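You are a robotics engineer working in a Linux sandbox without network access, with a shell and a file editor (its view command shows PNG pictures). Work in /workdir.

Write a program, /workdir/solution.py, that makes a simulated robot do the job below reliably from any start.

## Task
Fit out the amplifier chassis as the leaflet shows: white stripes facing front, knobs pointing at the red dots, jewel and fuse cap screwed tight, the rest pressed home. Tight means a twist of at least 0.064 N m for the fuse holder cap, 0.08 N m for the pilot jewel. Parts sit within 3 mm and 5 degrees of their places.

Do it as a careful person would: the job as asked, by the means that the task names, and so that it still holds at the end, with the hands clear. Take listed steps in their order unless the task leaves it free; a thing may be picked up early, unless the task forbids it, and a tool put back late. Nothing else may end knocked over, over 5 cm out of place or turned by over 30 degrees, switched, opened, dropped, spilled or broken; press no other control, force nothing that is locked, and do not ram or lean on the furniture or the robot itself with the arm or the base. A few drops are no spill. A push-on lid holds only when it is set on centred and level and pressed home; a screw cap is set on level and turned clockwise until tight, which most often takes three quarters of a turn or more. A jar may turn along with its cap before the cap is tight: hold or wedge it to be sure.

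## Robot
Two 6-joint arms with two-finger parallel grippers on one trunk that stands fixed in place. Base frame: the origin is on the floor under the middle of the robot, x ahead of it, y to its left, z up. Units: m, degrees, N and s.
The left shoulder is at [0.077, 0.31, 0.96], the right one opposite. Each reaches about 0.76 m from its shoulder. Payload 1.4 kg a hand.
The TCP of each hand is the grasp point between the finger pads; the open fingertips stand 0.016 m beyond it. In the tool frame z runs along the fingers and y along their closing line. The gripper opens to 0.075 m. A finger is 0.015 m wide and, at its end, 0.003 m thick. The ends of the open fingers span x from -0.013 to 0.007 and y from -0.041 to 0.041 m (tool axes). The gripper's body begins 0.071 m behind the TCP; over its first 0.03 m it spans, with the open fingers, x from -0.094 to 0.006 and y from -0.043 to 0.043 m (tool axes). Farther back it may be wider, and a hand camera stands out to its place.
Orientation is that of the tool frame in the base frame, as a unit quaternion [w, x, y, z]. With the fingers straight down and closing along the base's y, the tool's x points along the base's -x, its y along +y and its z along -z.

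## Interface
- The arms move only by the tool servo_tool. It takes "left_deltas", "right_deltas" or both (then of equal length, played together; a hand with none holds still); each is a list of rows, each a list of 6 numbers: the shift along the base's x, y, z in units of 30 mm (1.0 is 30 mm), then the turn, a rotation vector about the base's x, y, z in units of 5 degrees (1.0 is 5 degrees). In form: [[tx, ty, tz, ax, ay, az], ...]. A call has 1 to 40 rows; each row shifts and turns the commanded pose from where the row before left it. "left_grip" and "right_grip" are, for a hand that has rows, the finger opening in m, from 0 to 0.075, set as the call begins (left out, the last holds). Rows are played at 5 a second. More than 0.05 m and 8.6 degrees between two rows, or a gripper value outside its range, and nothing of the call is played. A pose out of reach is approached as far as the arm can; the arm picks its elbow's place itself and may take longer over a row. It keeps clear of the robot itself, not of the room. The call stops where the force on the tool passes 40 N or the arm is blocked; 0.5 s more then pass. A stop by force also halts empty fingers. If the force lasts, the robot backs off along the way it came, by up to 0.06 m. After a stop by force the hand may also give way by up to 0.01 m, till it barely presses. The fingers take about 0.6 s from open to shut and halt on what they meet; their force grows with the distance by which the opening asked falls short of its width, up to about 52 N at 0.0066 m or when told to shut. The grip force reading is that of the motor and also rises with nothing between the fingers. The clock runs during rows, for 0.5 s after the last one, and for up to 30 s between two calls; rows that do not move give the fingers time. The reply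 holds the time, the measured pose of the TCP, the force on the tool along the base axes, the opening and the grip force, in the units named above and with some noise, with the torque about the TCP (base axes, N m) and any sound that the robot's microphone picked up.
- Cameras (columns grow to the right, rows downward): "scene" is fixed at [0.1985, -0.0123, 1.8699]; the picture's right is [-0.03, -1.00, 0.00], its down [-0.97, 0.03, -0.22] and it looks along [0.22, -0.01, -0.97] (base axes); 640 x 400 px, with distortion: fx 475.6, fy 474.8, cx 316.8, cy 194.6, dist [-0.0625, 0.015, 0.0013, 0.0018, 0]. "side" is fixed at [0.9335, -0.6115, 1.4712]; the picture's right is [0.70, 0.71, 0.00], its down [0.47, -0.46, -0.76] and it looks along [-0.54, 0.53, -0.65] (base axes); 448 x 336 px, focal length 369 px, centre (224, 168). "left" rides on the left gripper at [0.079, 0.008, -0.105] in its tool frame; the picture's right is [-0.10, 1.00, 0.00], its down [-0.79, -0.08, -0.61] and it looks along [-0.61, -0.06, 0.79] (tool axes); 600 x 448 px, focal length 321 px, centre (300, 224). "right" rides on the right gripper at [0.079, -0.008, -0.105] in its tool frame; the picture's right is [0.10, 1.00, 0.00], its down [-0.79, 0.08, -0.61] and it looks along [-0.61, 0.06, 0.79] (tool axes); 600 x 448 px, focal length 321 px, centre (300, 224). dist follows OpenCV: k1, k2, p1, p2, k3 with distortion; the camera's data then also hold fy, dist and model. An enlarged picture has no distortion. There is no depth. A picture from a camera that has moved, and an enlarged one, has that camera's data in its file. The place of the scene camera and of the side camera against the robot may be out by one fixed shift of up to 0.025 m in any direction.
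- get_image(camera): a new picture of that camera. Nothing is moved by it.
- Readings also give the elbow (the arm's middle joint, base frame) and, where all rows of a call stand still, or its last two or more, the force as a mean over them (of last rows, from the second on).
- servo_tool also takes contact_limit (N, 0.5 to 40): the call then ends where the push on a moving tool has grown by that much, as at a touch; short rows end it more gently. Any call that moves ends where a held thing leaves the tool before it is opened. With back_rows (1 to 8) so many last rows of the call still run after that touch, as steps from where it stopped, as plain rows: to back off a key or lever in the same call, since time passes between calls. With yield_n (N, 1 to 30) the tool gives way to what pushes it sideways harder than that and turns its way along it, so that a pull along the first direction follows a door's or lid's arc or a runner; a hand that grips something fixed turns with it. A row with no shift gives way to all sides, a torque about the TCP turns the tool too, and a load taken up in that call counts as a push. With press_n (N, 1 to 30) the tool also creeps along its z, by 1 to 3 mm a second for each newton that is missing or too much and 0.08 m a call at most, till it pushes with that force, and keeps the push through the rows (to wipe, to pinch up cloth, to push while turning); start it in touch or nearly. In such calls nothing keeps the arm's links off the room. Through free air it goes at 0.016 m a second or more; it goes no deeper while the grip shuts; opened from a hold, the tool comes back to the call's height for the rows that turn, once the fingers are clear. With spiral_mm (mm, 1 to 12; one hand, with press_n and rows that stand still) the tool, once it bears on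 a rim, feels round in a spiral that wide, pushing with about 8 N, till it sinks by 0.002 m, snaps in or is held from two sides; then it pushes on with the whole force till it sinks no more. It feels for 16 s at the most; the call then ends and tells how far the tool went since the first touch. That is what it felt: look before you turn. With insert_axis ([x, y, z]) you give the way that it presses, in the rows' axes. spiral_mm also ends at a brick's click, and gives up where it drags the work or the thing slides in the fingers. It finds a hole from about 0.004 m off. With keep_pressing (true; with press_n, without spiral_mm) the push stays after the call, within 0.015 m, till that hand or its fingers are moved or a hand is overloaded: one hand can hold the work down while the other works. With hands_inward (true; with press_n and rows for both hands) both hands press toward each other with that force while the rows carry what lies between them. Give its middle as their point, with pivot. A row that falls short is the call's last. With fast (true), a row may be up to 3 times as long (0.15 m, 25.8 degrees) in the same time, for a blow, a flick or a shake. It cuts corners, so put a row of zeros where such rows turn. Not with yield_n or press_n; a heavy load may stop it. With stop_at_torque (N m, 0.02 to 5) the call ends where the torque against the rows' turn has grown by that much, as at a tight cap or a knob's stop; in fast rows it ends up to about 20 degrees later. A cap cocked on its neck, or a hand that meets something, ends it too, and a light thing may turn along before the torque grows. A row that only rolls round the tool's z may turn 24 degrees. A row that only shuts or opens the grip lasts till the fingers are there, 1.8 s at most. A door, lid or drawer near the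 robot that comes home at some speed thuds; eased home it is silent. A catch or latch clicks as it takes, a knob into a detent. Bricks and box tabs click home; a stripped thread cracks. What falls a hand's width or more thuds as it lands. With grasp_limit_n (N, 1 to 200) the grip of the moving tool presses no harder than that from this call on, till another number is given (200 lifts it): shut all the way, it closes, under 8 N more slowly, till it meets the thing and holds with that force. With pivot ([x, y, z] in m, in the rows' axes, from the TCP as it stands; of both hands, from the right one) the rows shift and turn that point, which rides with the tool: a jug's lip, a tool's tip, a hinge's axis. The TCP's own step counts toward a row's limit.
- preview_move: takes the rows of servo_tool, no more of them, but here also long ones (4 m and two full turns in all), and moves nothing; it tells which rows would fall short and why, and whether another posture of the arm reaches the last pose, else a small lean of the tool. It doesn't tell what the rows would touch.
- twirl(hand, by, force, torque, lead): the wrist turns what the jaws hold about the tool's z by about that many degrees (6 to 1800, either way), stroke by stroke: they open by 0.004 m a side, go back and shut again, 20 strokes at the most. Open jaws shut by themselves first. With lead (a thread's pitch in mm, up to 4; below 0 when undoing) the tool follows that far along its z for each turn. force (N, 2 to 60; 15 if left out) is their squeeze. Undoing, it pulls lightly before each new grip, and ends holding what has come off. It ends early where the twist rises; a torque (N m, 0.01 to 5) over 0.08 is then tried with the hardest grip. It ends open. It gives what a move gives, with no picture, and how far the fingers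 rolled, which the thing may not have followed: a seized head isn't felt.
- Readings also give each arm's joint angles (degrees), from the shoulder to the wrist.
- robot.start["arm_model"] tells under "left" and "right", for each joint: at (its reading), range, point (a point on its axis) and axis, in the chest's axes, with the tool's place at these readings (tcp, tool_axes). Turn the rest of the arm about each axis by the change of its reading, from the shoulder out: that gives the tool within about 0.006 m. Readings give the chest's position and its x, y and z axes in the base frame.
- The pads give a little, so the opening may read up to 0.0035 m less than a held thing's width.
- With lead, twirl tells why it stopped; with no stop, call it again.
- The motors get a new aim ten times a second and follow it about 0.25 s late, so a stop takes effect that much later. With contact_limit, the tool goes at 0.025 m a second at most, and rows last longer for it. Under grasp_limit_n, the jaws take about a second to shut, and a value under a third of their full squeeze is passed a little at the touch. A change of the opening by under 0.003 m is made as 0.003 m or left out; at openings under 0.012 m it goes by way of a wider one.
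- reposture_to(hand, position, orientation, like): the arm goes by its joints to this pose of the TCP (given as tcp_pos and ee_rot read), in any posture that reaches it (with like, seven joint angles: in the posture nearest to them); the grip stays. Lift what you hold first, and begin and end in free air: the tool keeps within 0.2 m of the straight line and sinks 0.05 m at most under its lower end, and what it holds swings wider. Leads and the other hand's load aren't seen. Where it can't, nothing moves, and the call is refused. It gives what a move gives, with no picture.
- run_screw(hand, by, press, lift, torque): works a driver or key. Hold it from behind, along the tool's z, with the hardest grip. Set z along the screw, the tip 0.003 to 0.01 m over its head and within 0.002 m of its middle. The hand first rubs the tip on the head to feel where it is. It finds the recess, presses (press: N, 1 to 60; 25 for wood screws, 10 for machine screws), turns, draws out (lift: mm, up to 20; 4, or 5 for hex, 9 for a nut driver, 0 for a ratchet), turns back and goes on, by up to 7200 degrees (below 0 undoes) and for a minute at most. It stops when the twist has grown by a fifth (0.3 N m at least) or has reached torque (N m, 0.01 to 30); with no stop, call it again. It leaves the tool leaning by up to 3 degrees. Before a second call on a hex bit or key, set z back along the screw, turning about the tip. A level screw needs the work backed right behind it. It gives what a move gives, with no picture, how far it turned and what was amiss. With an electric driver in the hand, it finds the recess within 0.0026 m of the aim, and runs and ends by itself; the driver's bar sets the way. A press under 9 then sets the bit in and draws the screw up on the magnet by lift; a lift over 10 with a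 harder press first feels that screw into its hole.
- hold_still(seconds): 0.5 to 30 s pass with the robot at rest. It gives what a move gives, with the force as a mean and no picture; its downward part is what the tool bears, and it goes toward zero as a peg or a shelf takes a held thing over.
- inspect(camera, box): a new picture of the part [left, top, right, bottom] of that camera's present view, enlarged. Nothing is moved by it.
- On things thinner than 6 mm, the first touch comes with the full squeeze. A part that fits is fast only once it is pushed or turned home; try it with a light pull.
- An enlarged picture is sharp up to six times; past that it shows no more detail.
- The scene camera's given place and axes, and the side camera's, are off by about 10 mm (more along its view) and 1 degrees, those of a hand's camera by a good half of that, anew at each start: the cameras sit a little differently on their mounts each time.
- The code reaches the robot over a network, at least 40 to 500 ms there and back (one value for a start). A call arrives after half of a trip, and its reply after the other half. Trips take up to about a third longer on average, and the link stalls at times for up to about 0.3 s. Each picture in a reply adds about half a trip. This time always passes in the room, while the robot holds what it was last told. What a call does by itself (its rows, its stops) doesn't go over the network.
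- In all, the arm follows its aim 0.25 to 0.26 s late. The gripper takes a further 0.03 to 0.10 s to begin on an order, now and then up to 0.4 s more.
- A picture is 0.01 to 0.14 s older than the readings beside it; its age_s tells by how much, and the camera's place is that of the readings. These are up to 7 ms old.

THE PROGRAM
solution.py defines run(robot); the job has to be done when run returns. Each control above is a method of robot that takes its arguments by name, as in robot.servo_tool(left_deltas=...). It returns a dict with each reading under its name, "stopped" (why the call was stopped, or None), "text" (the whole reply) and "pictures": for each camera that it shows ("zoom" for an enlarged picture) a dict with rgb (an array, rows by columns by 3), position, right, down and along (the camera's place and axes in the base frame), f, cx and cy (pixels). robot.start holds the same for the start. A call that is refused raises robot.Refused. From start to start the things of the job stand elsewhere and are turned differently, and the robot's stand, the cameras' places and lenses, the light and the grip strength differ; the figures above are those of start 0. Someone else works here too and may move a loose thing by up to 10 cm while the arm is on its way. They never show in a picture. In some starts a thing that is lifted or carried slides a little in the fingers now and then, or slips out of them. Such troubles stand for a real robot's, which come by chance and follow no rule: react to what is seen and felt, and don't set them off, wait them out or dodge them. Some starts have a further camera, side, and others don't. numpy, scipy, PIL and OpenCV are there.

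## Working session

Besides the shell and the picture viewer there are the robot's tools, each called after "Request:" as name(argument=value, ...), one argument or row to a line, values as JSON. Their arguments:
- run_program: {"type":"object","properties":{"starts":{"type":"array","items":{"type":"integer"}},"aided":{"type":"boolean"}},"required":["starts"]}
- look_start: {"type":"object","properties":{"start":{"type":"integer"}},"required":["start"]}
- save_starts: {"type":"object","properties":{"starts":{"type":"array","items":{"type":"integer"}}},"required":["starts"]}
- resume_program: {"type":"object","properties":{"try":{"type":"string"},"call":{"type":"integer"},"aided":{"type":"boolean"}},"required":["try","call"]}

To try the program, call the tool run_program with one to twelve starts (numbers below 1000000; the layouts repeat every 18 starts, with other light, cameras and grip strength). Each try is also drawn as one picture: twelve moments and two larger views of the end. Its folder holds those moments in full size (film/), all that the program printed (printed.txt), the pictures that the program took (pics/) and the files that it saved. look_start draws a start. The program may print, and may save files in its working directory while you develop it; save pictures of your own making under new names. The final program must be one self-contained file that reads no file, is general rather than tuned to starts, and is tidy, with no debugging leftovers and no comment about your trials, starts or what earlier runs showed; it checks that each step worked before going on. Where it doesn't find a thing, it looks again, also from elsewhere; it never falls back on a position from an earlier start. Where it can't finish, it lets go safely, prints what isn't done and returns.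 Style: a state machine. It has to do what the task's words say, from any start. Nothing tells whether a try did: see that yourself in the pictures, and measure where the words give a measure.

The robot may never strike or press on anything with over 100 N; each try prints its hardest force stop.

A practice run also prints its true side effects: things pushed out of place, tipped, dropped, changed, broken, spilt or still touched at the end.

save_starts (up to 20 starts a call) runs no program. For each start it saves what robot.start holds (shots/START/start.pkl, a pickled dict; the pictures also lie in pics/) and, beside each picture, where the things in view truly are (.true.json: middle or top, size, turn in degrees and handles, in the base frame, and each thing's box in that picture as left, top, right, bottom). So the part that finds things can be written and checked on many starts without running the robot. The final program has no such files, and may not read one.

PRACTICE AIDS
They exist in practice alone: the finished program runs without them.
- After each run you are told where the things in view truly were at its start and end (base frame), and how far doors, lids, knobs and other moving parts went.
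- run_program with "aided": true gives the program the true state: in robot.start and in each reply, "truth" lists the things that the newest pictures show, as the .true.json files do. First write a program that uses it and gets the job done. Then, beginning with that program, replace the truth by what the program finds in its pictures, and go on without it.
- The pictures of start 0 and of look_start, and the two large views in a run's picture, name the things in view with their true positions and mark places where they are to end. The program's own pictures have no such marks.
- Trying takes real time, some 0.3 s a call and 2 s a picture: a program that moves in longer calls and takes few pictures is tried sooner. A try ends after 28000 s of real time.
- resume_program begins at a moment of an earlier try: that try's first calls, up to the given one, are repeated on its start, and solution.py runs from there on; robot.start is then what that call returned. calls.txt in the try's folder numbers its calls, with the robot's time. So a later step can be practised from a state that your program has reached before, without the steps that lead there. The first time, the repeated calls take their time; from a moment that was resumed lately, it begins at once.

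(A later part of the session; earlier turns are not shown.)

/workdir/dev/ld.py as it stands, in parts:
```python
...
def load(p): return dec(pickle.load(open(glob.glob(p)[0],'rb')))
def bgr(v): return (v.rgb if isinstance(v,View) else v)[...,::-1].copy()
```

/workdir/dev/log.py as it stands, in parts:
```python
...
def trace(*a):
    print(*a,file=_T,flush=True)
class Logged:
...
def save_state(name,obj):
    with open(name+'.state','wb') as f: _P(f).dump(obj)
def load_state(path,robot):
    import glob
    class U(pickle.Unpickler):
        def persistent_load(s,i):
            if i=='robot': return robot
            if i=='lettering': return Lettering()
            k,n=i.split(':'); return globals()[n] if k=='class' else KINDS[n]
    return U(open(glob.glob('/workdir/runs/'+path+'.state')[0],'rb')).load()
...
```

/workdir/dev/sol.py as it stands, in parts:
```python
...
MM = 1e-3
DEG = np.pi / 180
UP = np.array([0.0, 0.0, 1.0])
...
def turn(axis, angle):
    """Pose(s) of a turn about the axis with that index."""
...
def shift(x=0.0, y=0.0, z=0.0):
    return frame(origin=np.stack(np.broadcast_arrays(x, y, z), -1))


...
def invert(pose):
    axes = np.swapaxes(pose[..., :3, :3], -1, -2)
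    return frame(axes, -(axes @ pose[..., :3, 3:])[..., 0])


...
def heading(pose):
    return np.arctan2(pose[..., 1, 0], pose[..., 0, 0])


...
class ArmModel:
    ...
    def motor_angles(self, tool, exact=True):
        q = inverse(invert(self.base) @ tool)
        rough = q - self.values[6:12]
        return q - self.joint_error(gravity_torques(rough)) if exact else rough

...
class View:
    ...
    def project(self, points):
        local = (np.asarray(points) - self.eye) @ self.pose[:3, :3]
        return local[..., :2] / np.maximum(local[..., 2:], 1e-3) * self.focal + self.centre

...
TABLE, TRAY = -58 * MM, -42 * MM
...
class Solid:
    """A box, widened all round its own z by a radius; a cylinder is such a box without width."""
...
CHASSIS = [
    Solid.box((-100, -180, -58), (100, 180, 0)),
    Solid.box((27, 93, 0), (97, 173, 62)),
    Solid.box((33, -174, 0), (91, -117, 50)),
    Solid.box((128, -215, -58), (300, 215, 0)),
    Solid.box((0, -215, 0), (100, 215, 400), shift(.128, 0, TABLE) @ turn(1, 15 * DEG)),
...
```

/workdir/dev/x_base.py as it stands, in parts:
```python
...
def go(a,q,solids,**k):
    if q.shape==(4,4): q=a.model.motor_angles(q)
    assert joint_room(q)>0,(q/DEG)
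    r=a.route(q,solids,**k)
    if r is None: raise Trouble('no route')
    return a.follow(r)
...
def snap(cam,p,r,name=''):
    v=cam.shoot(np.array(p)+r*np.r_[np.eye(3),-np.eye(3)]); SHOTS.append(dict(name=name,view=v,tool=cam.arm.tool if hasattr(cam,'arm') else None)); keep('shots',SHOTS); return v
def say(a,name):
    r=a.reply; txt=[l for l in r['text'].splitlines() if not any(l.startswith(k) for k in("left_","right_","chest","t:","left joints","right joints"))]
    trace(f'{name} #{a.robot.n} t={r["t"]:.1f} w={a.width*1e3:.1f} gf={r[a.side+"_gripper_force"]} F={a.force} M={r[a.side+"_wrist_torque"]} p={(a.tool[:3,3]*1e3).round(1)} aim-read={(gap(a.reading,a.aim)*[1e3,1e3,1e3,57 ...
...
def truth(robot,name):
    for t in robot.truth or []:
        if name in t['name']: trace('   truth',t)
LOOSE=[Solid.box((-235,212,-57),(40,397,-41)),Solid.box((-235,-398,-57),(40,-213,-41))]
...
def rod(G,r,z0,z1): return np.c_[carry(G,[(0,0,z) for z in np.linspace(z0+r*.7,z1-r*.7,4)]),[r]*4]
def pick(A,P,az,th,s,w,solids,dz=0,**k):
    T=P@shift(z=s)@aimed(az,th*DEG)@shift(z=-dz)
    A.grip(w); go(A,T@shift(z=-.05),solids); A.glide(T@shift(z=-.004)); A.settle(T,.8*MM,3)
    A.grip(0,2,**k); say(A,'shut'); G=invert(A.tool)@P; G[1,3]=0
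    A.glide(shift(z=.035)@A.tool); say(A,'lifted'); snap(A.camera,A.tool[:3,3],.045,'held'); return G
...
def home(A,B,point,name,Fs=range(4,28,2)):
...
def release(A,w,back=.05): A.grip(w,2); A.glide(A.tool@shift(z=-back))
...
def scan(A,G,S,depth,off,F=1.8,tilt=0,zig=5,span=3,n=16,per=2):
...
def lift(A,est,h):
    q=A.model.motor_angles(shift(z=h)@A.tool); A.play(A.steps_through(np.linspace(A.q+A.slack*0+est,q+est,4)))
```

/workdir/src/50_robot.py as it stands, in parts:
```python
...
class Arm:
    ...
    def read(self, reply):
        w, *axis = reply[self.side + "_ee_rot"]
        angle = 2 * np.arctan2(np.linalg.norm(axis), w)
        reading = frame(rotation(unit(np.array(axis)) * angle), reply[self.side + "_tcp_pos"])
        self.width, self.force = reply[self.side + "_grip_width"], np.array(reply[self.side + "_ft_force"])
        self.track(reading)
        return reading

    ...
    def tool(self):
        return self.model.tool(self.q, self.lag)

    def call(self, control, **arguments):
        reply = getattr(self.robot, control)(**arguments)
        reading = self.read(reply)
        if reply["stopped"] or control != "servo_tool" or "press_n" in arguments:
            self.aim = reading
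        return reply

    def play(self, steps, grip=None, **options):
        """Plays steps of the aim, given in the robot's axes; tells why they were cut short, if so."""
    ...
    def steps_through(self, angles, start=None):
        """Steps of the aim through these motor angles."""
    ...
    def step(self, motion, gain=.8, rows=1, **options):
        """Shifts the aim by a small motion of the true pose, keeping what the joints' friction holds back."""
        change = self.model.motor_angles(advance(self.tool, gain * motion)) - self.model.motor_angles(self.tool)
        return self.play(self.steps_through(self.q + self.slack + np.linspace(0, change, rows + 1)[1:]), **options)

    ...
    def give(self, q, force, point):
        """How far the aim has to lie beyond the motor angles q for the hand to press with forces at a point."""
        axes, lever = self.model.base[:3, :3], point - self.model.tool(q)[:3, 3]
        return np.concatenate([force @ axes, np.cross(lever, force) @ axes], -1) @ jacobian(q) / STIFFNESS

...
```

```bash
cd /workdir; cat dev/log.py dev/m_cal.py dev/x_base.py dev/x9.py dev/build.py dev/ld.py dev/sh.py dev/tr.sh
```

```text
import pickle, time, os
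np.set_printoptions(precision=4,suppress=True,linewidth=170)
_T=open('trace.txt','w')
def trace(*a):
    print(*a,file=_T,flush=True)
class Logged:
    def __init__(s,r): s._r=r; s.start=r.start; s.Refused=r.Refused; s.n=0; s.t=0; s.truth=None
    def __getattr__(s,name):
        def f(**k):
            r=getattr(s._r,name)(**k); s.n+=1; s.t=r.get('t',s.t); s.truth=r.get('truth',s.truth); return r
        return f
def keep(name,obj):
    def enc(o):
        if isinstance(o,View): return dict(png=cv2.imencode('.png',o.rgb)[1],focal=o.focal,centre=o.centre,pose=o.pose)
        if isinstance(o,dict): return {k:enc(v) for k,v in o.items()}
        if isinstance(o,(list,tuple)): return [enc(v) for v in o]
        return o
    pickle.dump(enc(obj),open(name+'.pkl','wb'))
class _P(pickle.Pickler):
    def persistent_id(s,o):
        if isinstance(o,Logged): return 'robot'
        if isinstance(o,type) and globals().get(o.__name__) is o: return 'class:'+o.__name__
        if type(o).__name__=='Kind': return 'kind:'+o.name
        if isinstance(o,Lettering): return 'lettering'
def save_state(name,obj):
    with open(name+'.state','wb') as f: _P(f).dump(obj)
def load_state(path,robot):
    import glob
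    class U(pickle.Unpickler):
        def persistent_load(s,i):
            if i=='robot': return robot
            if i=='lettering': return Lettering()
            k,n=i.split(':'); return globals()[n] if k=='class' else KINDS[n]
    return U(open(glob.glob('/workdir/runs/'+path+'.state')[0],'rb')).load()
def aimed(yaw,pitch,roll=0): return turn(2,yaw)@turn(1,np.pi-pitch)@turn(2,roll)
def park(a): return np.radians([85*SIDES[a.side],-5,75,60,0,0])
def go(a,q,solids,**k):
    r=a.route(q,solids,**k)
    if r is None: raise Trouble('no route')
    return a.follow(r)
def calibrate(a,L,solids,n=8):
    target=np.array([-.03,0,0]); q,eyes=a.outlooks(target,(.2,.34),solids,12000)
    d=np.linalg.norm(eyes-target,axis=1); el=np.arcsin(eyes[:,2]/d)
    ok=(el>22*DEG)&(np.abs(q[:,4])<60*DEG)&(np.abs(q[:,5])<85*DEG); q,d,el,eyes=q[ok],d[ok],el[ok],eyes[ok]
    first=np.argmin(np.abs(el-60*DEG)+8*np.abs(d-.26)+.2*np.abs(q[:,4:]).sum(1))
    trace(a.side,'cands',len(q),'first',q[first]/DEG,d[first],el[first]/DEG)
    go(a,q[first],solids)
    v=a.camera.take(a.camera.whole.centre,1.05)
    f=L.locate(v,.22,np.arange(-8,9,4)*DEG,[.92,1,1.08],(.03,.1))
    if not f: raise Trouble('first')
    a.model.learn(a.q,a.lag,*f[:2]); seen=[a.q]
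    for i in range(n):
        q,eyes=a.outlooks(target,(.18,.36),solids,12000)
        d=np.linalg.norm(eyes-target,axis=1); el=np.arcsin(eyes[:,2]/d)
        q=q[(el>20*DEG)&(np.abs(q[:,4])<60*DEG)&(np.abs(q[:,5])<85*DEG)]
        D=np.linalg.norm((q[:,None]-np.array(seen))*[1,1,1,1,1,.6],axis=-1)
        k=np.argmax(np.minimum(D.min(1),.35+.3*i)-.25*D[:,-1])
        go(a,q[k],solids); seen.append(a.q)
        v=a.camera.shoot(L.points); pre=a.tool
        f=a.sight(L,v,(.015,.05),True)
        trace(i,'t',round(a.robot.t,1),(q[k]/DEG).round(),f and f[2],(gap(pre,a.tool)*[1e3,1e3,1e3,57.3,57.3,57.3]).round(2))
    trace((a.model.values*np.r_[[1e3]*3,[57.3]*9,[1e3]*3,[57.3]*15]).round(2))
def run(robot):
    robot=Logged(robot); base=shift(-.585,0,-.797); L=Lettering()
    arms=[Arm(robot,s,base) for s in SIDES]
    for a in arms: a.follow([park(a)])
    cam=FixedCamera(robot,'scene',base)
    if not cam.register(L): print('not registered'); return
    base=cam.pose@invert(cam.whole.pose); base=frame(turn(2,heading(base))[:3,:3],base[:3,3])
    for a in arms: a.model.nominal_base=base@a.origin
    out=dict(base=base,table=cam.map(-.046,base[:2,3]+(.27,-.64),base[:2,3]+(.80,.68),1600),truth=robot.truth,close=[])
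    solids=CHASSIS+[Solid.box((-300,200,-57),(150,600,50)),Solid.box((-300,-600,-57),(150,-200,0))]
    for a in arms:
        calibrate(a,L,solids)
        B=a.model.base@invert(a.origin); out[a.side]=B
        for t in out['truth']:
            c=np.array(t['centre'])
            if (c[1]-.05)*SIDES[a.side]<0 or 'lead' in t['name']: continue
            p=c-(.585,-base[1,3],.797)
            q,eyes=a.outlooks(p,(.17,.25),solids)
            if not len(q): trace('no outlook',t['name']); continue
            el=np.arcsin(unit(eyes-p)[:,2]); k=np.argmin(np.abs(el-45*DEG)+.5*np.abs(q-a.q).max(1))
            go(a,q[k],solids); r=max(t['size'])/2+.014
            out['close'].append(dict(name=t['name'],p=p,view=a.camera.shoot(p+r*np.r_[np.eye(3),-np.eye(3)])))
        if a.side=='left':
            T=shift(-.15,.1,.06)@aimed(-.4,50*DEG); go(a,a.model.motor_angles(T),solids); a.settle(T,.1*MM,6)
            for d in ((.002,0,0),(0,.002,0),(0,0,-.002),(0,-.001,0),(0,0,-.02)):
                T=shift(*d)@T; trace('step',d); a.settle(T,.15*MM,4)
        go(a,park(a),solids)
    trace('end',robot.n,robot.t)
    keep('survey',out); save_state('cal',dict(arms=arms,cam=cam,n=robot.n))
def park(a): return np.radians([85*SIDES[a.side],-5,75,60,0,0])
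def go(a,q,solids,**k):
    if q.shape==(4,4): q=a.model.motor_angles(q)
    assert joint_room(q)>0,(q/DEG)
    r=a.route(q,solids,**k)
    if r is None: raise Trouble('no route')
    return a.follow(r)
SHOTS=[]
def snap(cam,p,r,name=''):
    v=cam.shoot(np.array(p)+r*np.r_[np.eye(3),-np.eye(3)]); SHOTS.append(dict(name=name,view=v,tool=cam.arm.tool if hasattr(cam,'arm') else None)); keep('shots',SHOTS); return v
def say(a,name):
    r=a.reply; txt=[l for l in r['text'].splitlines() if not any(l.startswith(k) for k in("left_","right_","chest","t:","left joints","right joints"))]
    trace(f'{name} #{a.robot.n} t={r["t"]:.1f} w={a.width*1e3:.1f} gf={r[a.side+"_gripper_force"]} F={a.force} M={r[a.side+"_wrist_torque"]} p={(a.tool[:3,3]*1e3).round(1)} aim-read={(gap(a.reading,a.aim)*[1e3,1e3,1e3,57.3,57.3,57.3]).round(1)}',' | '.join(txt)[:300])
def observe(a,p,solids,az,el=30*DEG,d=(.25,.4)):
    q,eyes=a.outlooks(np.array(p),d,solids,12000); u=np.array([np.cos(az)*np.cos(el),np.sin(az)*np.cos(el),np.sin(el)])
    go(a,q[np.argmax(unit(eyes-p)@u)],solids)
def radial(a,p): d=np.array(p)[:2]-a.model.base[:2,3]; return np.arctan2(d[1],d[0])
def truth(robot,name):
    for t in robot.truth or []:
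        if name in t['name']: trace('   truth',t)
LOOSE=[Solid.box((-235,212,-57),(40,397,-41)),Solid.box((-235,-398,-57),(40,-213,-41))]
def force_aim(a,q0,F,point):
    T=forward(q0); R=a.model.base[:3,:3].T; F=R@F; r=R@(point-a.model.tool(q0)[:3,3])
    return q0+jacobian(q0).T@np.r_[F,np.cross(r,F)]/STIFFNESS
def push(a,q0,F,point,rest=2,**k): return a.play(a.steps_through([force_aim(a,q0,np.array(F,float),point)])+[np.zeros(6)]*rest,**k)
def rod(G,r,z0,z1): return np.c_[carry(G,[(0,0,z) for z in np.linspace(z0+r*.7,z1-r*.7,4)]),[r]*4]
def pick(A,P,az,th,s,w,solids,dz=0,**k):
    T=P@shift(z=s)@aimed(az,th*DEG)@shift(z=-dz)
    A.grip(w); go(A,T@shift(z=-.05),solids); A.glide(T@shift(z=-.004)); A.settle(T,.8*MM,3)
    A.grip(0,2,**k); say(A,'shut'); G=invert(A.tool)@P; G[1,3]=0
    A.glide(shift(z=.035)@A.tool); say(A,'lifted'); snap(A.camera,A.tool[:3,3],.045,'held'); return G
def tryin(A,B,G,S,depth,offs,name):
    "S: seated pose"
    for o in offs:
        H=shift(o[0]*MM,o[1]*MM,depth+.003)@S@invert(G); A.glide(shift(z=.003)@H); A.settle(H,.5*MM,4); e0=(A.tool@G)[:3,3]-S[:3,3]
        if o==offs[-1] and B: snap(B.camera,S[:3,3]+(0,0,.015),.028,'hover')
        A.step(np.array([0,0,-depth-.007,0,0,0]),1,5); P=A.tool@G
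        trace(name,'off',(e0*1e3).round(1),'-> end',((P[:3,3]-S[:3,3])*1e3).round(1),'F',A.force,'IN' if P[2,3]-S[2,3]<.002 else 'stuck')
    if B: snap(B.camera,S[:3,3]+(0,0,.015),.028,'in')
def home(A,B,point,name,Fs=range(4,28,2)):
    q0=A.q.copy()
    for F in Fs:
        f=A.thrust(q0,F,point)
        if f is None: trace('too much',F); break
        st=A.press(q0,f,point)
        if st or 'heard' in A.reply['text']: say(A,f'{name} F{F} {f}'); break
    else: say(A,'no snap')
    A.press(q0,(0,0,-1),point,0)
def release(A,w,back=.05): A.grip(w,2); A.glide(A.tool@shift(z=-back))
def descend(A,tool,heights=(.016,.010,.006,.003),along=UP):
    "closed-loop approach; returns slack estimate"
    A.glide(shift(*along*(heights[0]+.008))@tool); est=A.slack*0
    for i,h in enumerate(heights):
        T=shift(*along*h)@tool; q=A.model.motor_angles(T)
        A.play(A.steps_through([(A.q+A.slack+q+est)/2,q+est])); est=est+(A.slack-est)*(1 if i==0 else .7)
    return est,gap(A.tool,T)
def scan(A,G,S,depth,off,F=1.8,tilt=0,zig=5,span=3,n=16,per=2):
    u=unit(A.tool[:3,2]*[1,1,0]); u=np.array([np.cos(radial(A,S[:3,3])),np.sin(radial(A,S[:3,3])),0]); w=np.cross(UP,u)
    R=shift(z=depth)@S; R=advance(R,np.r_[(u*off[0]+w*off[1])*MM,w*tilt*DEG]); Gi=invert(G)
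    est,e=descend(A,shift(*-u*span*MM)@R@Gi,(.013,.007,.0035))
    qs=[]
    for k in range(-2,n+1):
        z=zig*([1,-1][k%2] if per==1 else [1,1,-1,-1][k%4] if per==2 else [0,1,0,-1][k%4])*(0<=k<n)
        P=shift(*(u*span*(2*max(k,0)/n-1)+w*z)*MM)@R; q=A.model.motor_angles(P@Gi)
        qs.append(q+est+A.give(q,-UP*F*min(1,(k+2)/2),P[:3,3]))
    A.play(A.steps_through(qs)); d1=(A.tool@G)[:3,3]-S[:3,3]
    P=frame(S[:3,:3],(A.tool@G)[:3,3]); qs=[]
    for k in range(6):
        Q=shift(*w*MM*[2,-2,2,-2,0,0][k]-UP*.0025*min(k+1,5)/5)@P; q=A.model.motor_angles(Q@Gi); qs.append(q+est+A.give(q,-UP*F,Q[:3,3]))
    A.play(A.steps_through(qs)); d2=(A.tool@G)[:3,3]-S[:3,3]
    c=lambda d:(np.array([d@u,d@w,d[2]])*1e3).round(1)
    ok=d2[2]<depth-.0025
    trace(f'tilt{tilt} zig{zig} per{per} F{F} off{off} hover err',c(e[:3]),'scan',c(d1),'then',c(d2),'IN' if ok else '--')
    return ok,est
def lift(A,est,h):
    q=A.model.motor_angles(shift(z=h)@A.tool); A.play(A.steps_through(np.linspace(A.q+A.slack*0+est,q+est,4)))
def run(robot):
    robot=Logged(robot); S=load_state('007_start0/cal',robot); robot.n=S['n']; A,B=S['arms']
    C=Solid.cylinder; st=dict(cap=C(shift(-.082,.35,TRAY),.018,0,.07),pre=C(shift(-.172,.365,TRAY),.011,0,.052),pw=C(shift(-.082,.26,TRAY),.016,0,.08))
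    solids=lambda:CHASSIS+LOOSE+list(st.values())
    observe(B,(-.01,.07,.02),solids(),-110*DEG)
    for name,src,dst,az,th,s,r,L,depth in (('pre',(-.172,.365,-.047),(-.002,.02,.004),-10,48,.036,.0105,.057,.005),):
        G=pick(A,shift(*src),az*DEG,th,s,2*r+.016,solids()); del st[name]; D=shift(*dst)@turn(2,-15*DEG)
        go(A,shift(z=.03)@D@invert(G),solids(),load=rod(G,r,0,L))
        S.update(n=robot.n,G=G,D=D); save_state('hover',S)
        for kw in (dict(tilt=0,zig=0),dict(tilt=0,zig=5),dict(tilt=6,zig=0),dict(tilt=6,zig=4),dict(tilt=0,zig=5,per=4)):
            for off in ((0,0),(1,1.5),(-1,-1.5),(0,3),(0,-3)):
                ok,est=scan(A,G,D,depth,off,**kw); lift(A,est,.014)
        snap(A.camera,A.tool[:3,3],.045,'held'); truth(robot,'pre')
"""build.py [main.py] : concatenates src/ (+ dev logging unless 'final') into solution.py and dev/sol.py"""
import sys,glob,base64,zlib,textwrap,re,numpy as np
def source():
    s=''.join(open(f).read() for f in sorted(glob.glob('/workdir/src/*.py')))
    ink=np.load('/workdir/dev/ink_b.npy')>.45
    b=base64.b64encode(zlib.compress(np.packbits(ink).tobytes(),9)).decode()
    s=s.replace('@@LETTERING@@','\n'.join(textwrap.wrap(b,116)))
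    for m in set(re.findall(r'@@(\w+)@@',s)): s=s.replace(f'@@{m}@@',open(f'/workdir/dev/{m}.txt').read().strip())
    return s
if __name__=='__main__':
    s=source(); open('/workdir/dev/sol.py','w').write(s)
    if sys.argv[1:]==['final']:
        s=''.join(l for l in s.splitlines(True) if '#DEV' not in l)
        s=re.sub(r'\n{4,}','\n\n\n',s); open('/workdir/solution.py','w').write(s.rstrip()+'\n')
    elif sys.argv[1:]:
        for f in sys.argv[1:]: s+='\n'+open('/workdir/dev/'+f).read()
        open('/workdir/solution.py','w').write(s)
    print(len(s.splitlines()),'lines')
import sys,pickle,glob,cv2,numpy as np
sys.path.insert(0,'/workdir/dev')
from sol import *
from mont import mont
np.set_printoptions(precision=4,suppress=True,linewidth=170)
def dec(o):
    if isinstance(o,dict) and 'png' in o: return View(cv2.imdecode(o['png'],1),o['focal'],o['centre'],o['pose'])
    if isinstance(o,dict): return {k:dec(v) for k,v in o.items()}
    if isinstance(o,(list,tuple)): return [dec(v) for v in o]
    return o
def load(p): return dec(pickle.load(open(glob.glob(p)[0],'rb')))
def bgr(v): return (v.rgb if isinstance(v,View) else v)[...,::-1].copy()
from ld import *
s=load(f'/workdir/runs/{sys.argv[1]}*/shots.pkl'); cols=int(sys.argv[2]); w=int(sys.argv[3])
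if sys.argv[4:]: s=[s[int(i)] for i in sys.argv[4:]]
def up(v):
    im=bgr(v); r,d=v.pose[2,0],v.pose[2,1]
    k=(0 if d<0 else 2) if abs(d)>abs(r) else (1 if r>0 else 3)
    return np.rot90(im,k).copy()
mont([up(c['view']) for c in s],cols,w,labels=[c['name'] for c in s])
#!/bin/bash
grep -v "${2:-zzzz}" /workdir/runs/$1*/trace.txt | sed "s/'name': //; s/'size': [^]]*], //; s/, 'box'.*//; s/the commanded pose.*//; s/stops so far: [0-9]* *|*//"
```

```bash
cd /workdir; cat dev/mont.py; ls dev/v | head -50; cat shots/0/pics/*scene.true.json | head -c 6000
```

```text
import sys,cv2,glob,numpy as np
def mont(ims,cols,w=None,out='/workdir/dev/v/a.png',labels=None):
    w=w or ims[0].shape[1]
    o=[]
    for i,im in enumerate(ims):
        im=cv2.resize(im,(w,int(im.shape[0]*w/im.shape[1])),interpolation=cv2.INTER_AREA if im.shape[1]>w else cv2.INTER_CUBIC)
        if im.ndim==2: im=cv2.cvtColor(im,cv2.COLOR_GRAY2BGR)
        if labels: cv2.putText(im,str(labels[i]),(4,16),0,0.5,(0,255,255),1,cv2.LINE_AA)
        o.append(im)
    h=max(i.shape[0] for i in o); o=[np.pad(i,((0,h-i.shape[0]),(0,0),(0,0))) for i in o]
    while len(o)%cols: o.append(np.zeros_like(o[0]))
    cv2.imwrite(out,np.vstack([np.hstack(o[i:i+cols]) for i in range(0,len(o),cols)]))
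if __name__=='__main__':
    d=glob.glob(f'/workdir/runs/{sys.argv[1]}*')[0]; cols=int(sys.argv[2]); w=int(sys.argv[3])
    fs=[sorted(glob.glob(f'{d}/pics/{int(n):03d}_*.png'))[0] for n in sys.argv[4:]]
    mont([cv2.imread(f)[::-1,::-1].copy() for f in fs],cols,w,labels=[f.split('/')[-1][:-4] for f in fs])
a.png
b.png
c.png
m0.png
m1.png
m2.png
{"time_s": 0.0, "things": [{"name": "mains fuse", "centre": [0.463, -0.195, 0.761], "size": [0.006, 0.006, 0.032], "yaw": -90.0, "tilt": 0, "foot_top_z": [0.745, 0.777]}, {"name": "rectifier tube", "centre": [0.415, 0.473, 0.758], "size": [0.037, 0.037, 0.109], "yaw": -171.0, "tilt": 90, "foot_top_z": [0.74, 0.777], "box": [107, 198, 125, 243]}, {"name": "power tube", "centre": [0.681, 0.33, 0.755], "size": [0.032, 0.032, 0.089], "yaw": -14.0, "tilt": 92, "foot_top_z": [0.734, 0.776], "box": [162, 107, 195, 126]}, {"name": "power tube", "centre": [0.503, 0.31, 0.791], "size": [0.032, 0.032, 0.089], "yaw": -90.0, "tilt": 0, "foot_top_z": [0.746, 0.835], "box": [170, 171, 191, 189]}, {"name": "preamp tube", "centre": [0.413, 0.415, 0.779], "size": [0.021, 0.021, 0.057], "yaw": -90.0, "tilt": 0, "foot_top_z": [0.751, 0.808], "box": [130, 214, 144, 225]}, {"name": "preamp tube", "centre": [0.339, 0.452, 0.75], "size": [0.021, 0.021, 0.057], "yaw": 62.0, "tilt": 90, "foot_top_z": [0.74, 0.761], "box": [115, 245, 134, 260]}, {"name": "preamp tube", "centre": [0.636, 0.457, 0.75], "size": [0.021, 0.021, 0.057], "yaw": 100.0, "tilt": 90, "foot_top_z": [0.74, 0.761], "box": [119, 130, 139, 141]}, {"name": "tube shield", "centre": [0.597, -0.23, 0.77], "size": [0.027, 0.027, 0.062], "yaw": -65.0, "tilt": 90, "foot_top_z": [0.751, 0.789], "box": [391, 125, 414, 151]}, {"name": "tube shield", "centre": [0.695, -0.286, 0.754], "size": [0.027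, 0.027, 0.062], "yaw": 127.0, "tilt": 90, "foot_top_z": [0.734, 0.773], "box": [408, 91, 432, 115]}, {"name": "tube shield", "centre": [0.472, -0.409, 0.754], "size": [0.027, 0.027, 0.062], "yaw": 22.0, "tilt": 90, "foot_top_z": [0.734, 0.773], "box": [464, 177, 492, 196]}, {"name": "can capacitor", "centre": [0.503, 0.4, 0.786], "size": [0.035, 0.035, 0.08], "yaw": -90.0, "tilt": 0, "foot_top_z": [0.746, 0.826], "box": [131, 170, 155, 191]}, {"name": "pilot bulb", "centre": [0.463, -0.275, 0.76], "size": [0.012, 0.012, 0.026], "yaw": -90.0, "tilt": 0, "foot_top_z": [0.747, 0.773], "box": [422, 188, 428, 194]}, {"name": "fuse holder cap", "centre": [0.388, -0.233, 0.766], "size": [0.019, 0.019, 0.02], "yaw": 76.0, "tilt": 0, "foot_top_z": [0.756, 0.776], "box": [405, 217, 415, 227]}, {"name": "pilot jewel", "centre": [0.403, -0.3, 0.772], "size": [0.024, 0.024, 0.032], "yaw": -90.0, "tilt": 0, "foot_top_z": [0.756, 0.788], "box": [431, 208, 443, 220]}, {"name": "pointer knob", "centre": [0.525, -0.195, 0.765], "size": [0.021, 0.033, 0.018], "yaw": -90.0, "tilt": 0, "foot_top_z": [0.756, 0.774], "box": [385, 159, 394, 174]}, {"name": "pointer knob", "centre": [0.525, -0.255, 0.765], "size": [0.021, 0.033, 0.018], "yaw": -90.0, "tilt": 0, "foot_top_z": [0.756, 0.774], "box": [409, 158, 418, 173]}]}
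```

View /workdir/start0/pics/000_scene.png

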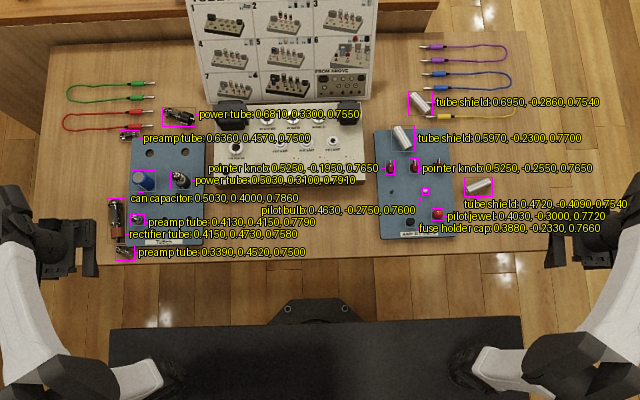

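```bash
cd /workdir/dev; cat > t0.py <<'E'
from ld import *
s=load('/workdir/runs/007_start0/survey.pkl'); v=s['table']; print(v.size,v.eye,v.focal,v.centre)
im=bgr(v)
for x in range(-300,250,50):
    for y in range(-650,650,50):
        p=v.project((x*MM,y*MM,-.046)); cv2.circle(im,tuple(int(k) for k in p),2,(0,255,255),-1)
        if x%100==0 and y%100==0: cv2.putText(im,f'{x},{y}',tuple(int(k)+3 for k in p),0,.45,(0,255,255),1,cv2.LINE_AA)
cv2.imwrite('v/a.png',im[:,200:1950])
E
python3 t0.py
```

```text
[2112  848] [-0.387  -0.0501  1.0814] 1803.7881093834944 [1095.884   978.8165]
```

View /workdir/dev/v/a.png

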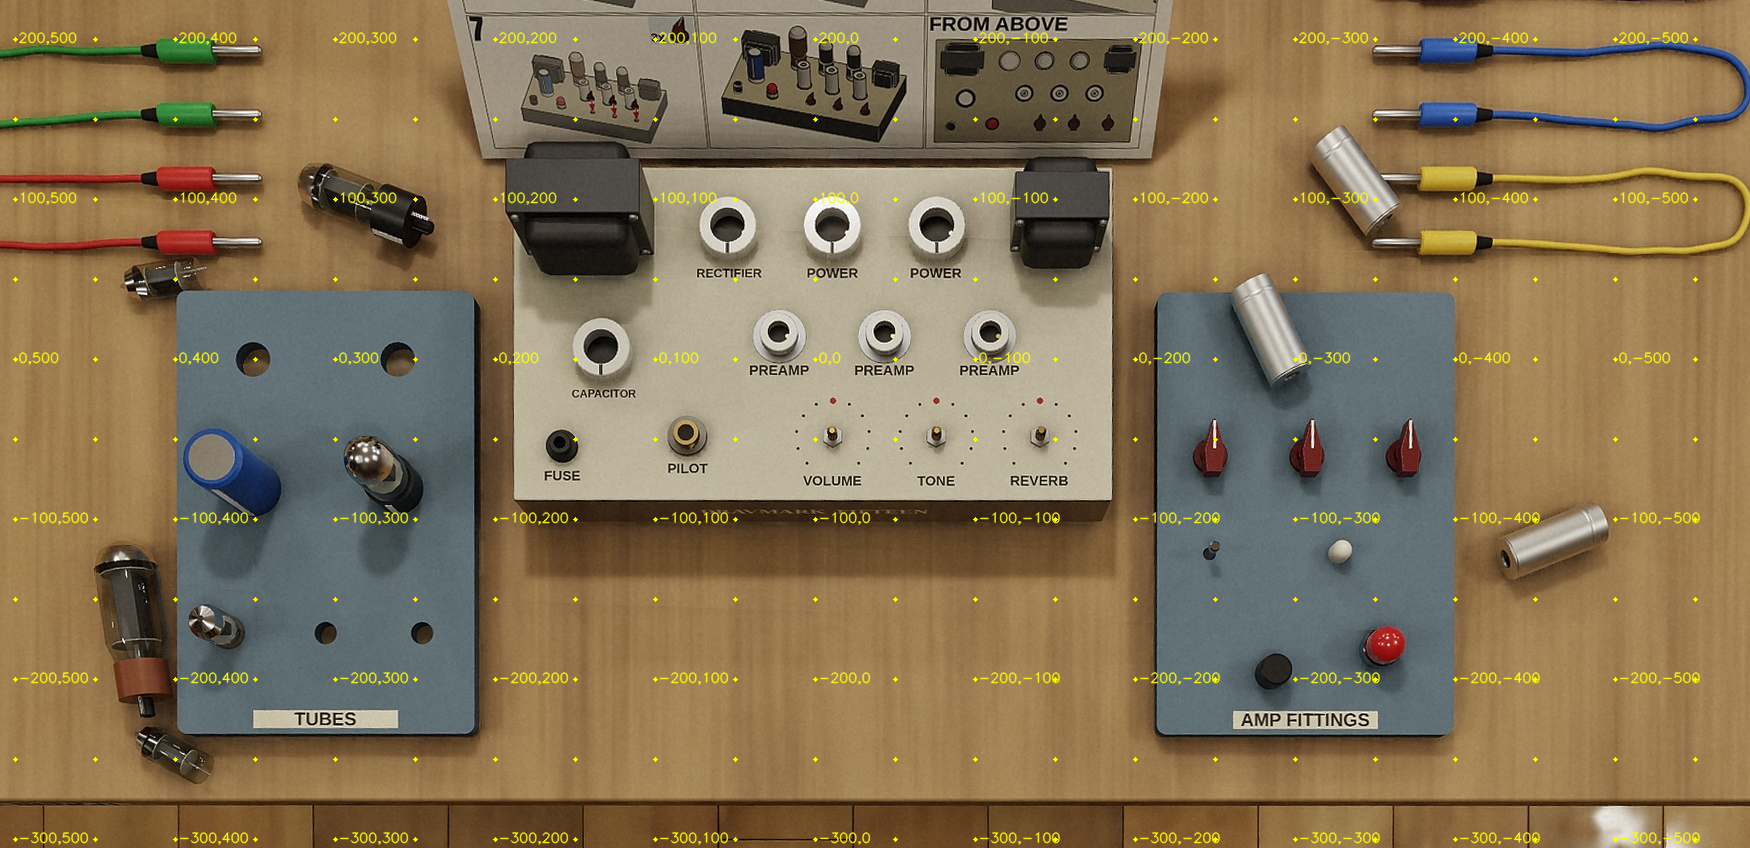

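```bash
cd /workdir/dev; python3 - <<'E'
import re
s=open('/workdir/src/50_robot.py').read()
s=s.replace(''' or control != "servo_tool" or "press_n" in arguments:''',''' or control != "servo_tool":''')
open('/workdir/src/50_robot.py','w').write(s)
E
cat > x10.py <<'E'
def run(robot):
    robot=Logged(robot); S=load_state('016_start0/hover',robot); robot.n=S['n']; A,B=S['arms']; G,D=S['G'],S['D']
    C=Solid.cylinder; st=dict(cap=C(shift(-.082,.35,TRAY),.018,0,.07),pw=C(shift(-.082,.26,TRAY),.016,0,.08))
    solids=lambda:CHASSIS+LOOSE+list(st.values())
    for kw in (dict(zig=8,F=1.5),dict(zig=11,F=1.5),dict(zig=8,F=1.0)):
        for off in ((0,0),(1,3),(-1,-3)):
            ok,est=scan(A,G,D,.005,off,**kw); lift(A,est,.014)
    for i in range(4):
        ok,est=scan(A,G,D,.005,(0,0),zig=4)
        if ok: break
        lift(A,est,.014)
    home(A,B,D[:3,3],'pre',range(3,28,1)); snap(B.camera,D[:3,3]+(0,0,.025),.04,'pre home'); release(A,.04); truth(robot,'preamp')
    st['pre']=C(D,.011,0,.057)
    G=pick(A,shift(-.082,.35,-.052),-5*DEG,45,.056,.055,solids()); del st['cap']
    D=shift(-.012,.125,.002)@turn(2,-35*DEG)
    go(A,shift(z=.03)@D@invert(G),solids(),load=rod(G,.0175,0,.08))
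    snap(B.camera,D[:3,3]+(0,0,.06),.06,'cap hover')
    S.update(n=robot.n,G=G,D=D); save_state('hover',S)
    for i in range(4):
        ok,est=scan(A,G,D,.0105,(0,0),zig=6)
        snap(B.camera,D[:3,3]+(0,0,.02),.035,'cap try'); truth(robot,'capac')
        if ok: break
        lift(A,est,.018)
    if ok:
        for k in range(3): A.step(np.array([0,0,-.003,0,0,0]),1,2); say(A,'down'); trace((A.tool@G)[:3,3]*1e3)
        snap(B.camera,D[:3,3]+(0,0,.02),.035,'cap in'); truth(robot,'capac')
        home(A,B,D[:3,3]+(0,0,.01),'cap wrong',range(4,28,2)); snap(B.camera,D[:3,3]+(0,0,.02),.035,'cap pressed'); truth(robot,'capac')
        P=A.tool@G
        for a in range(5,40,5):
            Q=P@turn(2,a*DEG); q=A.model.motor_angles(Q@invert(G)); A.play(A.steps_through([q+A.give(q,-2*UP,Q[:3,3])])); say(A,f'twist {a}'); trace(heading(A.tool@G)/DEG,(A.tool@G)[:3,3]*1e3)
        snap(B.camera,D[:3,3]+(0,0,.02),.035,'cap turned'); truth(robot,'capac')
        home(A,B,D[:3,3]+(0,0,.01),'cap right',range(4,28,2)); snap(B.camera,D[:3,3]+(0,0,.02),.035,'cap pressed'); truth(robot,'capac')
        release(A,.055)
E
cd ..; python3 dev/build.py log.py x_base.py x10.py; python3 - <<'E'
import pickletools,re
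d=open('/workdir/runs/016_start0/hover.state','rb').read()
ops=list(pickletools.genops(d))
for i,(o,a,p) in enumerate(ops):
    if a=='n': print([x[1] for x in ops[i:i+4]])
E
head -3 runs/016_start0/calls.txt; grep -n "" runs/016_start0/calls.txt | sed -n 5,16p | cut -c1-150
```

```text
963 lines
['n', None, 121, 'G']
1 3.4 s servo_tool
2 6.8 s servo_tool
3 6.8 s inspect
5:5 7.0 s inspect
6:6 7.0 s inspect
7:7 7.5 s inspect
8:8 7.5 s inspect
9:9 7.6 s inspect
10:10 7.7 s inspect
11:11 7.9 s inspect
12:12 8.0 s inspect
13:13 8.1 s inspect
14:14 8.2 s inspect
15:15 8.3 s inspect
16:16 8.3 s inspect
```

Request:
resume_program(
  try="016_start0",
  call=121,
  aided=true,
)

```text
start 0: the program ran to its end; ended at 347 s after 157 calls; force stops 0; side effects: none; picture: runs/017_start0/film.png
truly, at the start (base frame, m): mains fuse middle [0.463, -0.195, 0.761], turned -90.0 degrees; rectifier tube middle [0.415, 0.473, 0.758], turned -171.0 degrees; power tube middle [0.681, 0.33, 0.755], turned -14.0 degrees; power tube middle [0.503, 0.31, 0.791], turned -90.0 degrees; preamp tube middle [0.413, 0.415, 0.779], turned -90.0 degrees; preamp tube middle [0.339, 0.452, 0.75], turned 62.0 degrees; preamp tube middle [0.636, 0.457, 0.75], turned 100.0 degrees; tube shield middle [0.597, -0.23, 0.77], turned -65.0 degrees; tube shield middle [0.695, -0.286, 0.754], turned 127.0 degrees; tube shield middle [0.472, -0.409, 0.754], turned 22.0 degrees; can capacitor middle [0.503, 0.4, 0.786], turned -90.0 degrees; pilot bulb middle [0.463, -0.275, 0.76], turned -90.0 degrees; fuse holder cap middle [0.388, -0.233, 0.766], turned 76.0 degrees; pilot jewel middle [0.403, -0.3, 0.772], turned -90.0 degrees; pointer knob middle [0.525, -0.195, 0.765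], turned -90.0 degrees; pointer knob middle [0.525, -0.255, 0.765], turned -90.0 degrees
truly, at the end (base frame, m): rectifier tube middle [0.415, 0.473, 0.758], turned -171.0 degrees; power tube middle [0.681, 0.33, 0.755], turned -14.0 degrees; power tube middle [0.503, 0.31, 0.791], turned -90.0 degrees; preamp tube middle [0.583, 0.07, 0.83], turned -105.0 degrees; preamp tube middle [0.339, 0.452, 0.75], turned 62.0 degrees; preamp tube middle [0.636, 0.457, 0.75], turned 100.0 degrees; tube shield middle [0.597, -0.23, 0.77], turned -65.0 degrees; tube shield middle [0.695, -0.286, 0.754], turned 127.0 degrees; tube shield middle [0.472, -0.409, 0.754], turned 22.0 degrees; can capacitor middle [0.573, 0.175, 0.839], turned -91.0 degrees; pilot bulb middle [0.463, -0.275, 0.76], turned -90.0 degrees; fuse holder cap middle [0.388, -0.233, 0.766], turned 76.0 degrees; pilot jewel middle [0.403, -0.3, 0.772], turned -90.0 degrees; pointer knob middle [0.525, -0.195, 0.765], turned -90.0 degrees; pointer knob middle [0.525, -0.255, 0.765], turned -90.0 degrees; pointer knob middle [0.525, -0.315, 0.765], turned -90.0 degrees
```

```bash
cd /workdir; dev/tr.sh 017 settle | cut -c1-260
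```

```text
tilt0 zig8 per2 F1.5 off(0, 0) hover err [ 0.6 -0.8  0.9] scan [-0.2  1.1 -0.8] then [-0.1  0.2 -0.9] IN
tilt0 zig8 per2 F1.5 off(1, 3) hover err [1.5 1.  2.9] scan [2.4 2.6 4.4] then [3.1 2.6 4.5] --
tilt0 zig8 per2 F1.5 off(-1, -3) hover err [ 0.6 -0.9 -0. ] scan [ 0.8 -5.1  4.5] then [ 2.1 -6.2  4.5] --
tilt0 zig11 per2 F1.5 off(0, 0) hover err [ 0.4  0.5 -0.1] scan [-0.9  1.1 -1.1] then [ 0.   0.1 -1.2] IN
tilt0 zig11 per2 F1.5 off(1, 3) hover err [-0.   0.2 -0.8] scan [-0.8  2.2 -1. ] then [-0.1  1.  -1.4] IN
tilt0 zig11 per2 F1.5 off(-1, -3) hover err [ 0.3  0.1 -0.8] scan [-1.1 -0.  -0.6] then [ 0.2 -1.  -1.3] IN
tilt0 zig8 per2 F1.0 off(0, 0) hover err [-0.2  0.9  0.8] scan [-0.8  0.2 -0.5] then [ 0.1 -0.3 -1.2] IN
tilt0 zig8 per2 F1.0 off(1, 3) hover err [0.9 0.4 1.1] scan [-0.3  2.2 -0.8] then [ 0.4  1.7 -1.2] IN
tilt0 zig8 per2 F1.0 off(-1, -3) hover err [-1.1 -0.5 -0.8] scan [-0.6 -0.7 -0.7] then [ 0.2 -1.1 -1.2] IN
tilt0 zig4 per2 F1.8 off(0, 0) hover err [ 0.8 -0.4 -0.2] scan [-1.   0.5 -1. ] then [ 0.1 -0.  -1.5] IN
no snap #215 t=282.5 w=19.4 gf=52.2 F=[-13.2   6.9  24.7] M=[0.18, 0.25, 0.01] p=[-3.7 19.1 34.8] aim-read=[ -55.6   11.9 -101.7    5.    14.8   -1.1] 
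   truth {'preamp tube', 'centre': [0.583, 0.07, 0.83], 'yaw': -105.0, 'tilt': 0, 'foot_top_z': [0.801, 0.858]}
   truth {'preamp tube', 'centre': [0.339, 0.452, 0.75], 'yaw': 62.0, 'tilt': 90, 'foot_top_z': [0.74, 0.761]}
   truth {'preamp tube', 'centre': [0.636, 0.457, 0.75], 'yaw': 100.0, 'tilt': 90, 'foot_top_z': [0.74, 0.761]}
shut #225 t=295.2 w=33.8 gf=52.2 F=[-1.1 -1.1  0.2] M=[-0.02, -0.01, -0.01] p=[-80.8 350.3   5.1] aim-read=[ 3.3 -4.3 -1.3  0.1  0.1 -0.1] 
lifted #226 t=296.3 w=33.8 gf=51.9 F=[ 3.6  1.8 -2.7] M=[0.0, -0.08, -0.04] p=[-87.9 350.1  32.6] aim-read=[ 7.4 -0.4  7.4  0.3 -1.1  0.1] 
tilt0 zig6 per2 F1.8 off(0, 0) hover err [ 1.2 -0.2  0.6] scan [-1.7  0.3  7.2] then [-1.7 -1.2  6.6] IN
   truth {'can capacitor', 'centre': [0.573, 0.175, 0.847], 'yaw': -124.0, 'tilt': 1, 'foot_top_z': [0.807, 0.887]}
down #237 t=310.5 w=33.8 gf=51.3 F=[2.9 1.2 3.4] M=[0.09, 0.13, -0.04] p=[-12.6 123.4  65.4] aim-read=[ -1.   -2.  -13.1   0.2   1.3  -0.4] 
[-13.6879 124.5389   8.338 ]
down #238 t=311.5 w=33.8 gf=51.2 F=[-1.1  0.2  4.8] M=[0.09, 0.12, 0.0] p=[-12.8 123.6  64.5] aim-read=[ -1.2  -3.4 -15.2   0.4   1.3  -0.5] 
[-13.8249 124.5814   7.4059]
down #239 t=312.4 w=33.8 gf=51.9 F=[-1.3  0.9  6.1] M=[0.11, 0.17, -0.01] p=[-12.8 123.2  64.2] aim-read=[ -1.2  -2.6 -17.9   0.5   1.5  -0.3] 
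[-13.7478 124.0481   7.108 ]
   truth {'can capacitor', 'centre': [0.573, 0.175, 0.846], 'yaw': -124.0, 'tilt': 1, 'foot_top_z': [0.806, 0.887]}
no snap #252 t=324.2 w=33.8 gf=52.1 F=[-5.  -2.2 21.4] M=[-0.02, 0.22, 0.06] p=[-15.5 127.9  52.5] aim-read=[-67.5  34.3 -97.1   9.7  18.    2.4] 
   truth {'can capacitor', 'centre': [0.572, 0.175, 0.839], 'yaw': -125.0, 'tilt': 1, 'foot_top_z': [0.799, 0.88]}
twist 5 #255 t=326.3 w=33.8 gf=52.0 F=[ 7.3 -1.   0.9] M=[0.08, 0.31, -0.23] p=[-14.2 125.7  57.7] aim-read=[ -8.1   3.1 -13.    1.2   3.4   1.5] 
-31.38987866563076 [-13.5961 125.7953   0.565 ]
twist 10 #256 t=327.1 w=33.8 gf=52.0 F=[2.2 0.1 1.9] M=[0.04, 0.03, -0.2] p=[-13.9 126.4  57.6] aim-read=[ -8.7   2.5 -13.2   1.    3.5   1.7] 
-26.607186078604272 [-13.275  126.5678   0.485 ]
twist 15 #257 t=327.9 w=33.8 gf=52.2 F=[ 1.8 -0.5  1.7] M=[-0.02, -0.02, -0.15] p=[-13.6 126.3  57.5] aim-read=[ -9.1   2.7 -13.2   1.    3.3   1.7] 
-21.691152093846576 [-13.2898 126.485    0.366 ]
twist 20 #258 t=328.6 w=33.8 gf=52.0 F=[ 0.6 -0.5  0.8] M=[0.05, -0.04, -0.2] p=[-13.7 126.5  57.4] aim-read=[ -9.    2.5 -13.2   0.9   3.4   1.5] heard: snap
-16.557363290804087 [-13.3481 126.69     0.2537]
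twist 25 #259 t=329.4 w=33.8 gf=51.7 F=[ 4.1 -1.2  1.9] M=[0.03, 0.03, -0.16] p=[-13.9 126.1  57.7] aim-read=[ -8.9   3.  -13.6   1.2   3.7   1.5] 
-11.514489065887195 [-13.241  125.8783   0.6362]
twist 30 #260 t=330.1 w=33.8 gf=51.6 F=[2.3 1.2 0.2] M=[-0.05, -0.06, -0.19] p=[-13.6 126.7  57.3] aim-read=[ -9.2   2.5 -13.2   1.1   3.5   1.4] 
-6.510801335342104 [-13.2003 126.3744   0.2327]
twist 35 #261 t=330.9 w=33.8 gf=52.2 F=[ 0.7  1.1 -0.9] M=[-0.04, -0.07, -0.21] p=[-13.7 126.1  57.3] aim-read=[ -9.    3.1 -13.1   1.    3.5   1.3] 
-1.4968551932691057 [-13.3042 125.8543   0.2067]
   truth {'can capacitor', 'centre': [0.572, 0.175, 0.839], 'yaw': -91.0, 'tilt': 2, 'foot_top_z': [0.799, 0.88]}
no snap #274 t=342.5 w=33.8 gf=52.5 F=[-7.7 -1.2 22.1] M=[0.15, 0.05, 0.05] p=[-13.6 128.1  52.3] aim-read=[-73.7  26.6 -98.9   6.1  19.8   1.1] 
   truth {'can capacitor', 'centre': [0.573, 0.175, 0.839], 'yaw': -91.0, 'tilt': 1, 'foot_top_z': [0.799, 0.879]}
```

```bash
cd /workdir/dev; python3 sh.py 017 4 420; cat ../runs/017_start0/printed.txt | head; sed -n 150,200p ../runs/017_start0/calls.txt | head -5
```

```text
150 192.1 s servo_tool
151 193.2 s servo_tool
152 194.2 s servo_tool
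153 195.1 s servo_tool
154 199.5 s servo_tool
```

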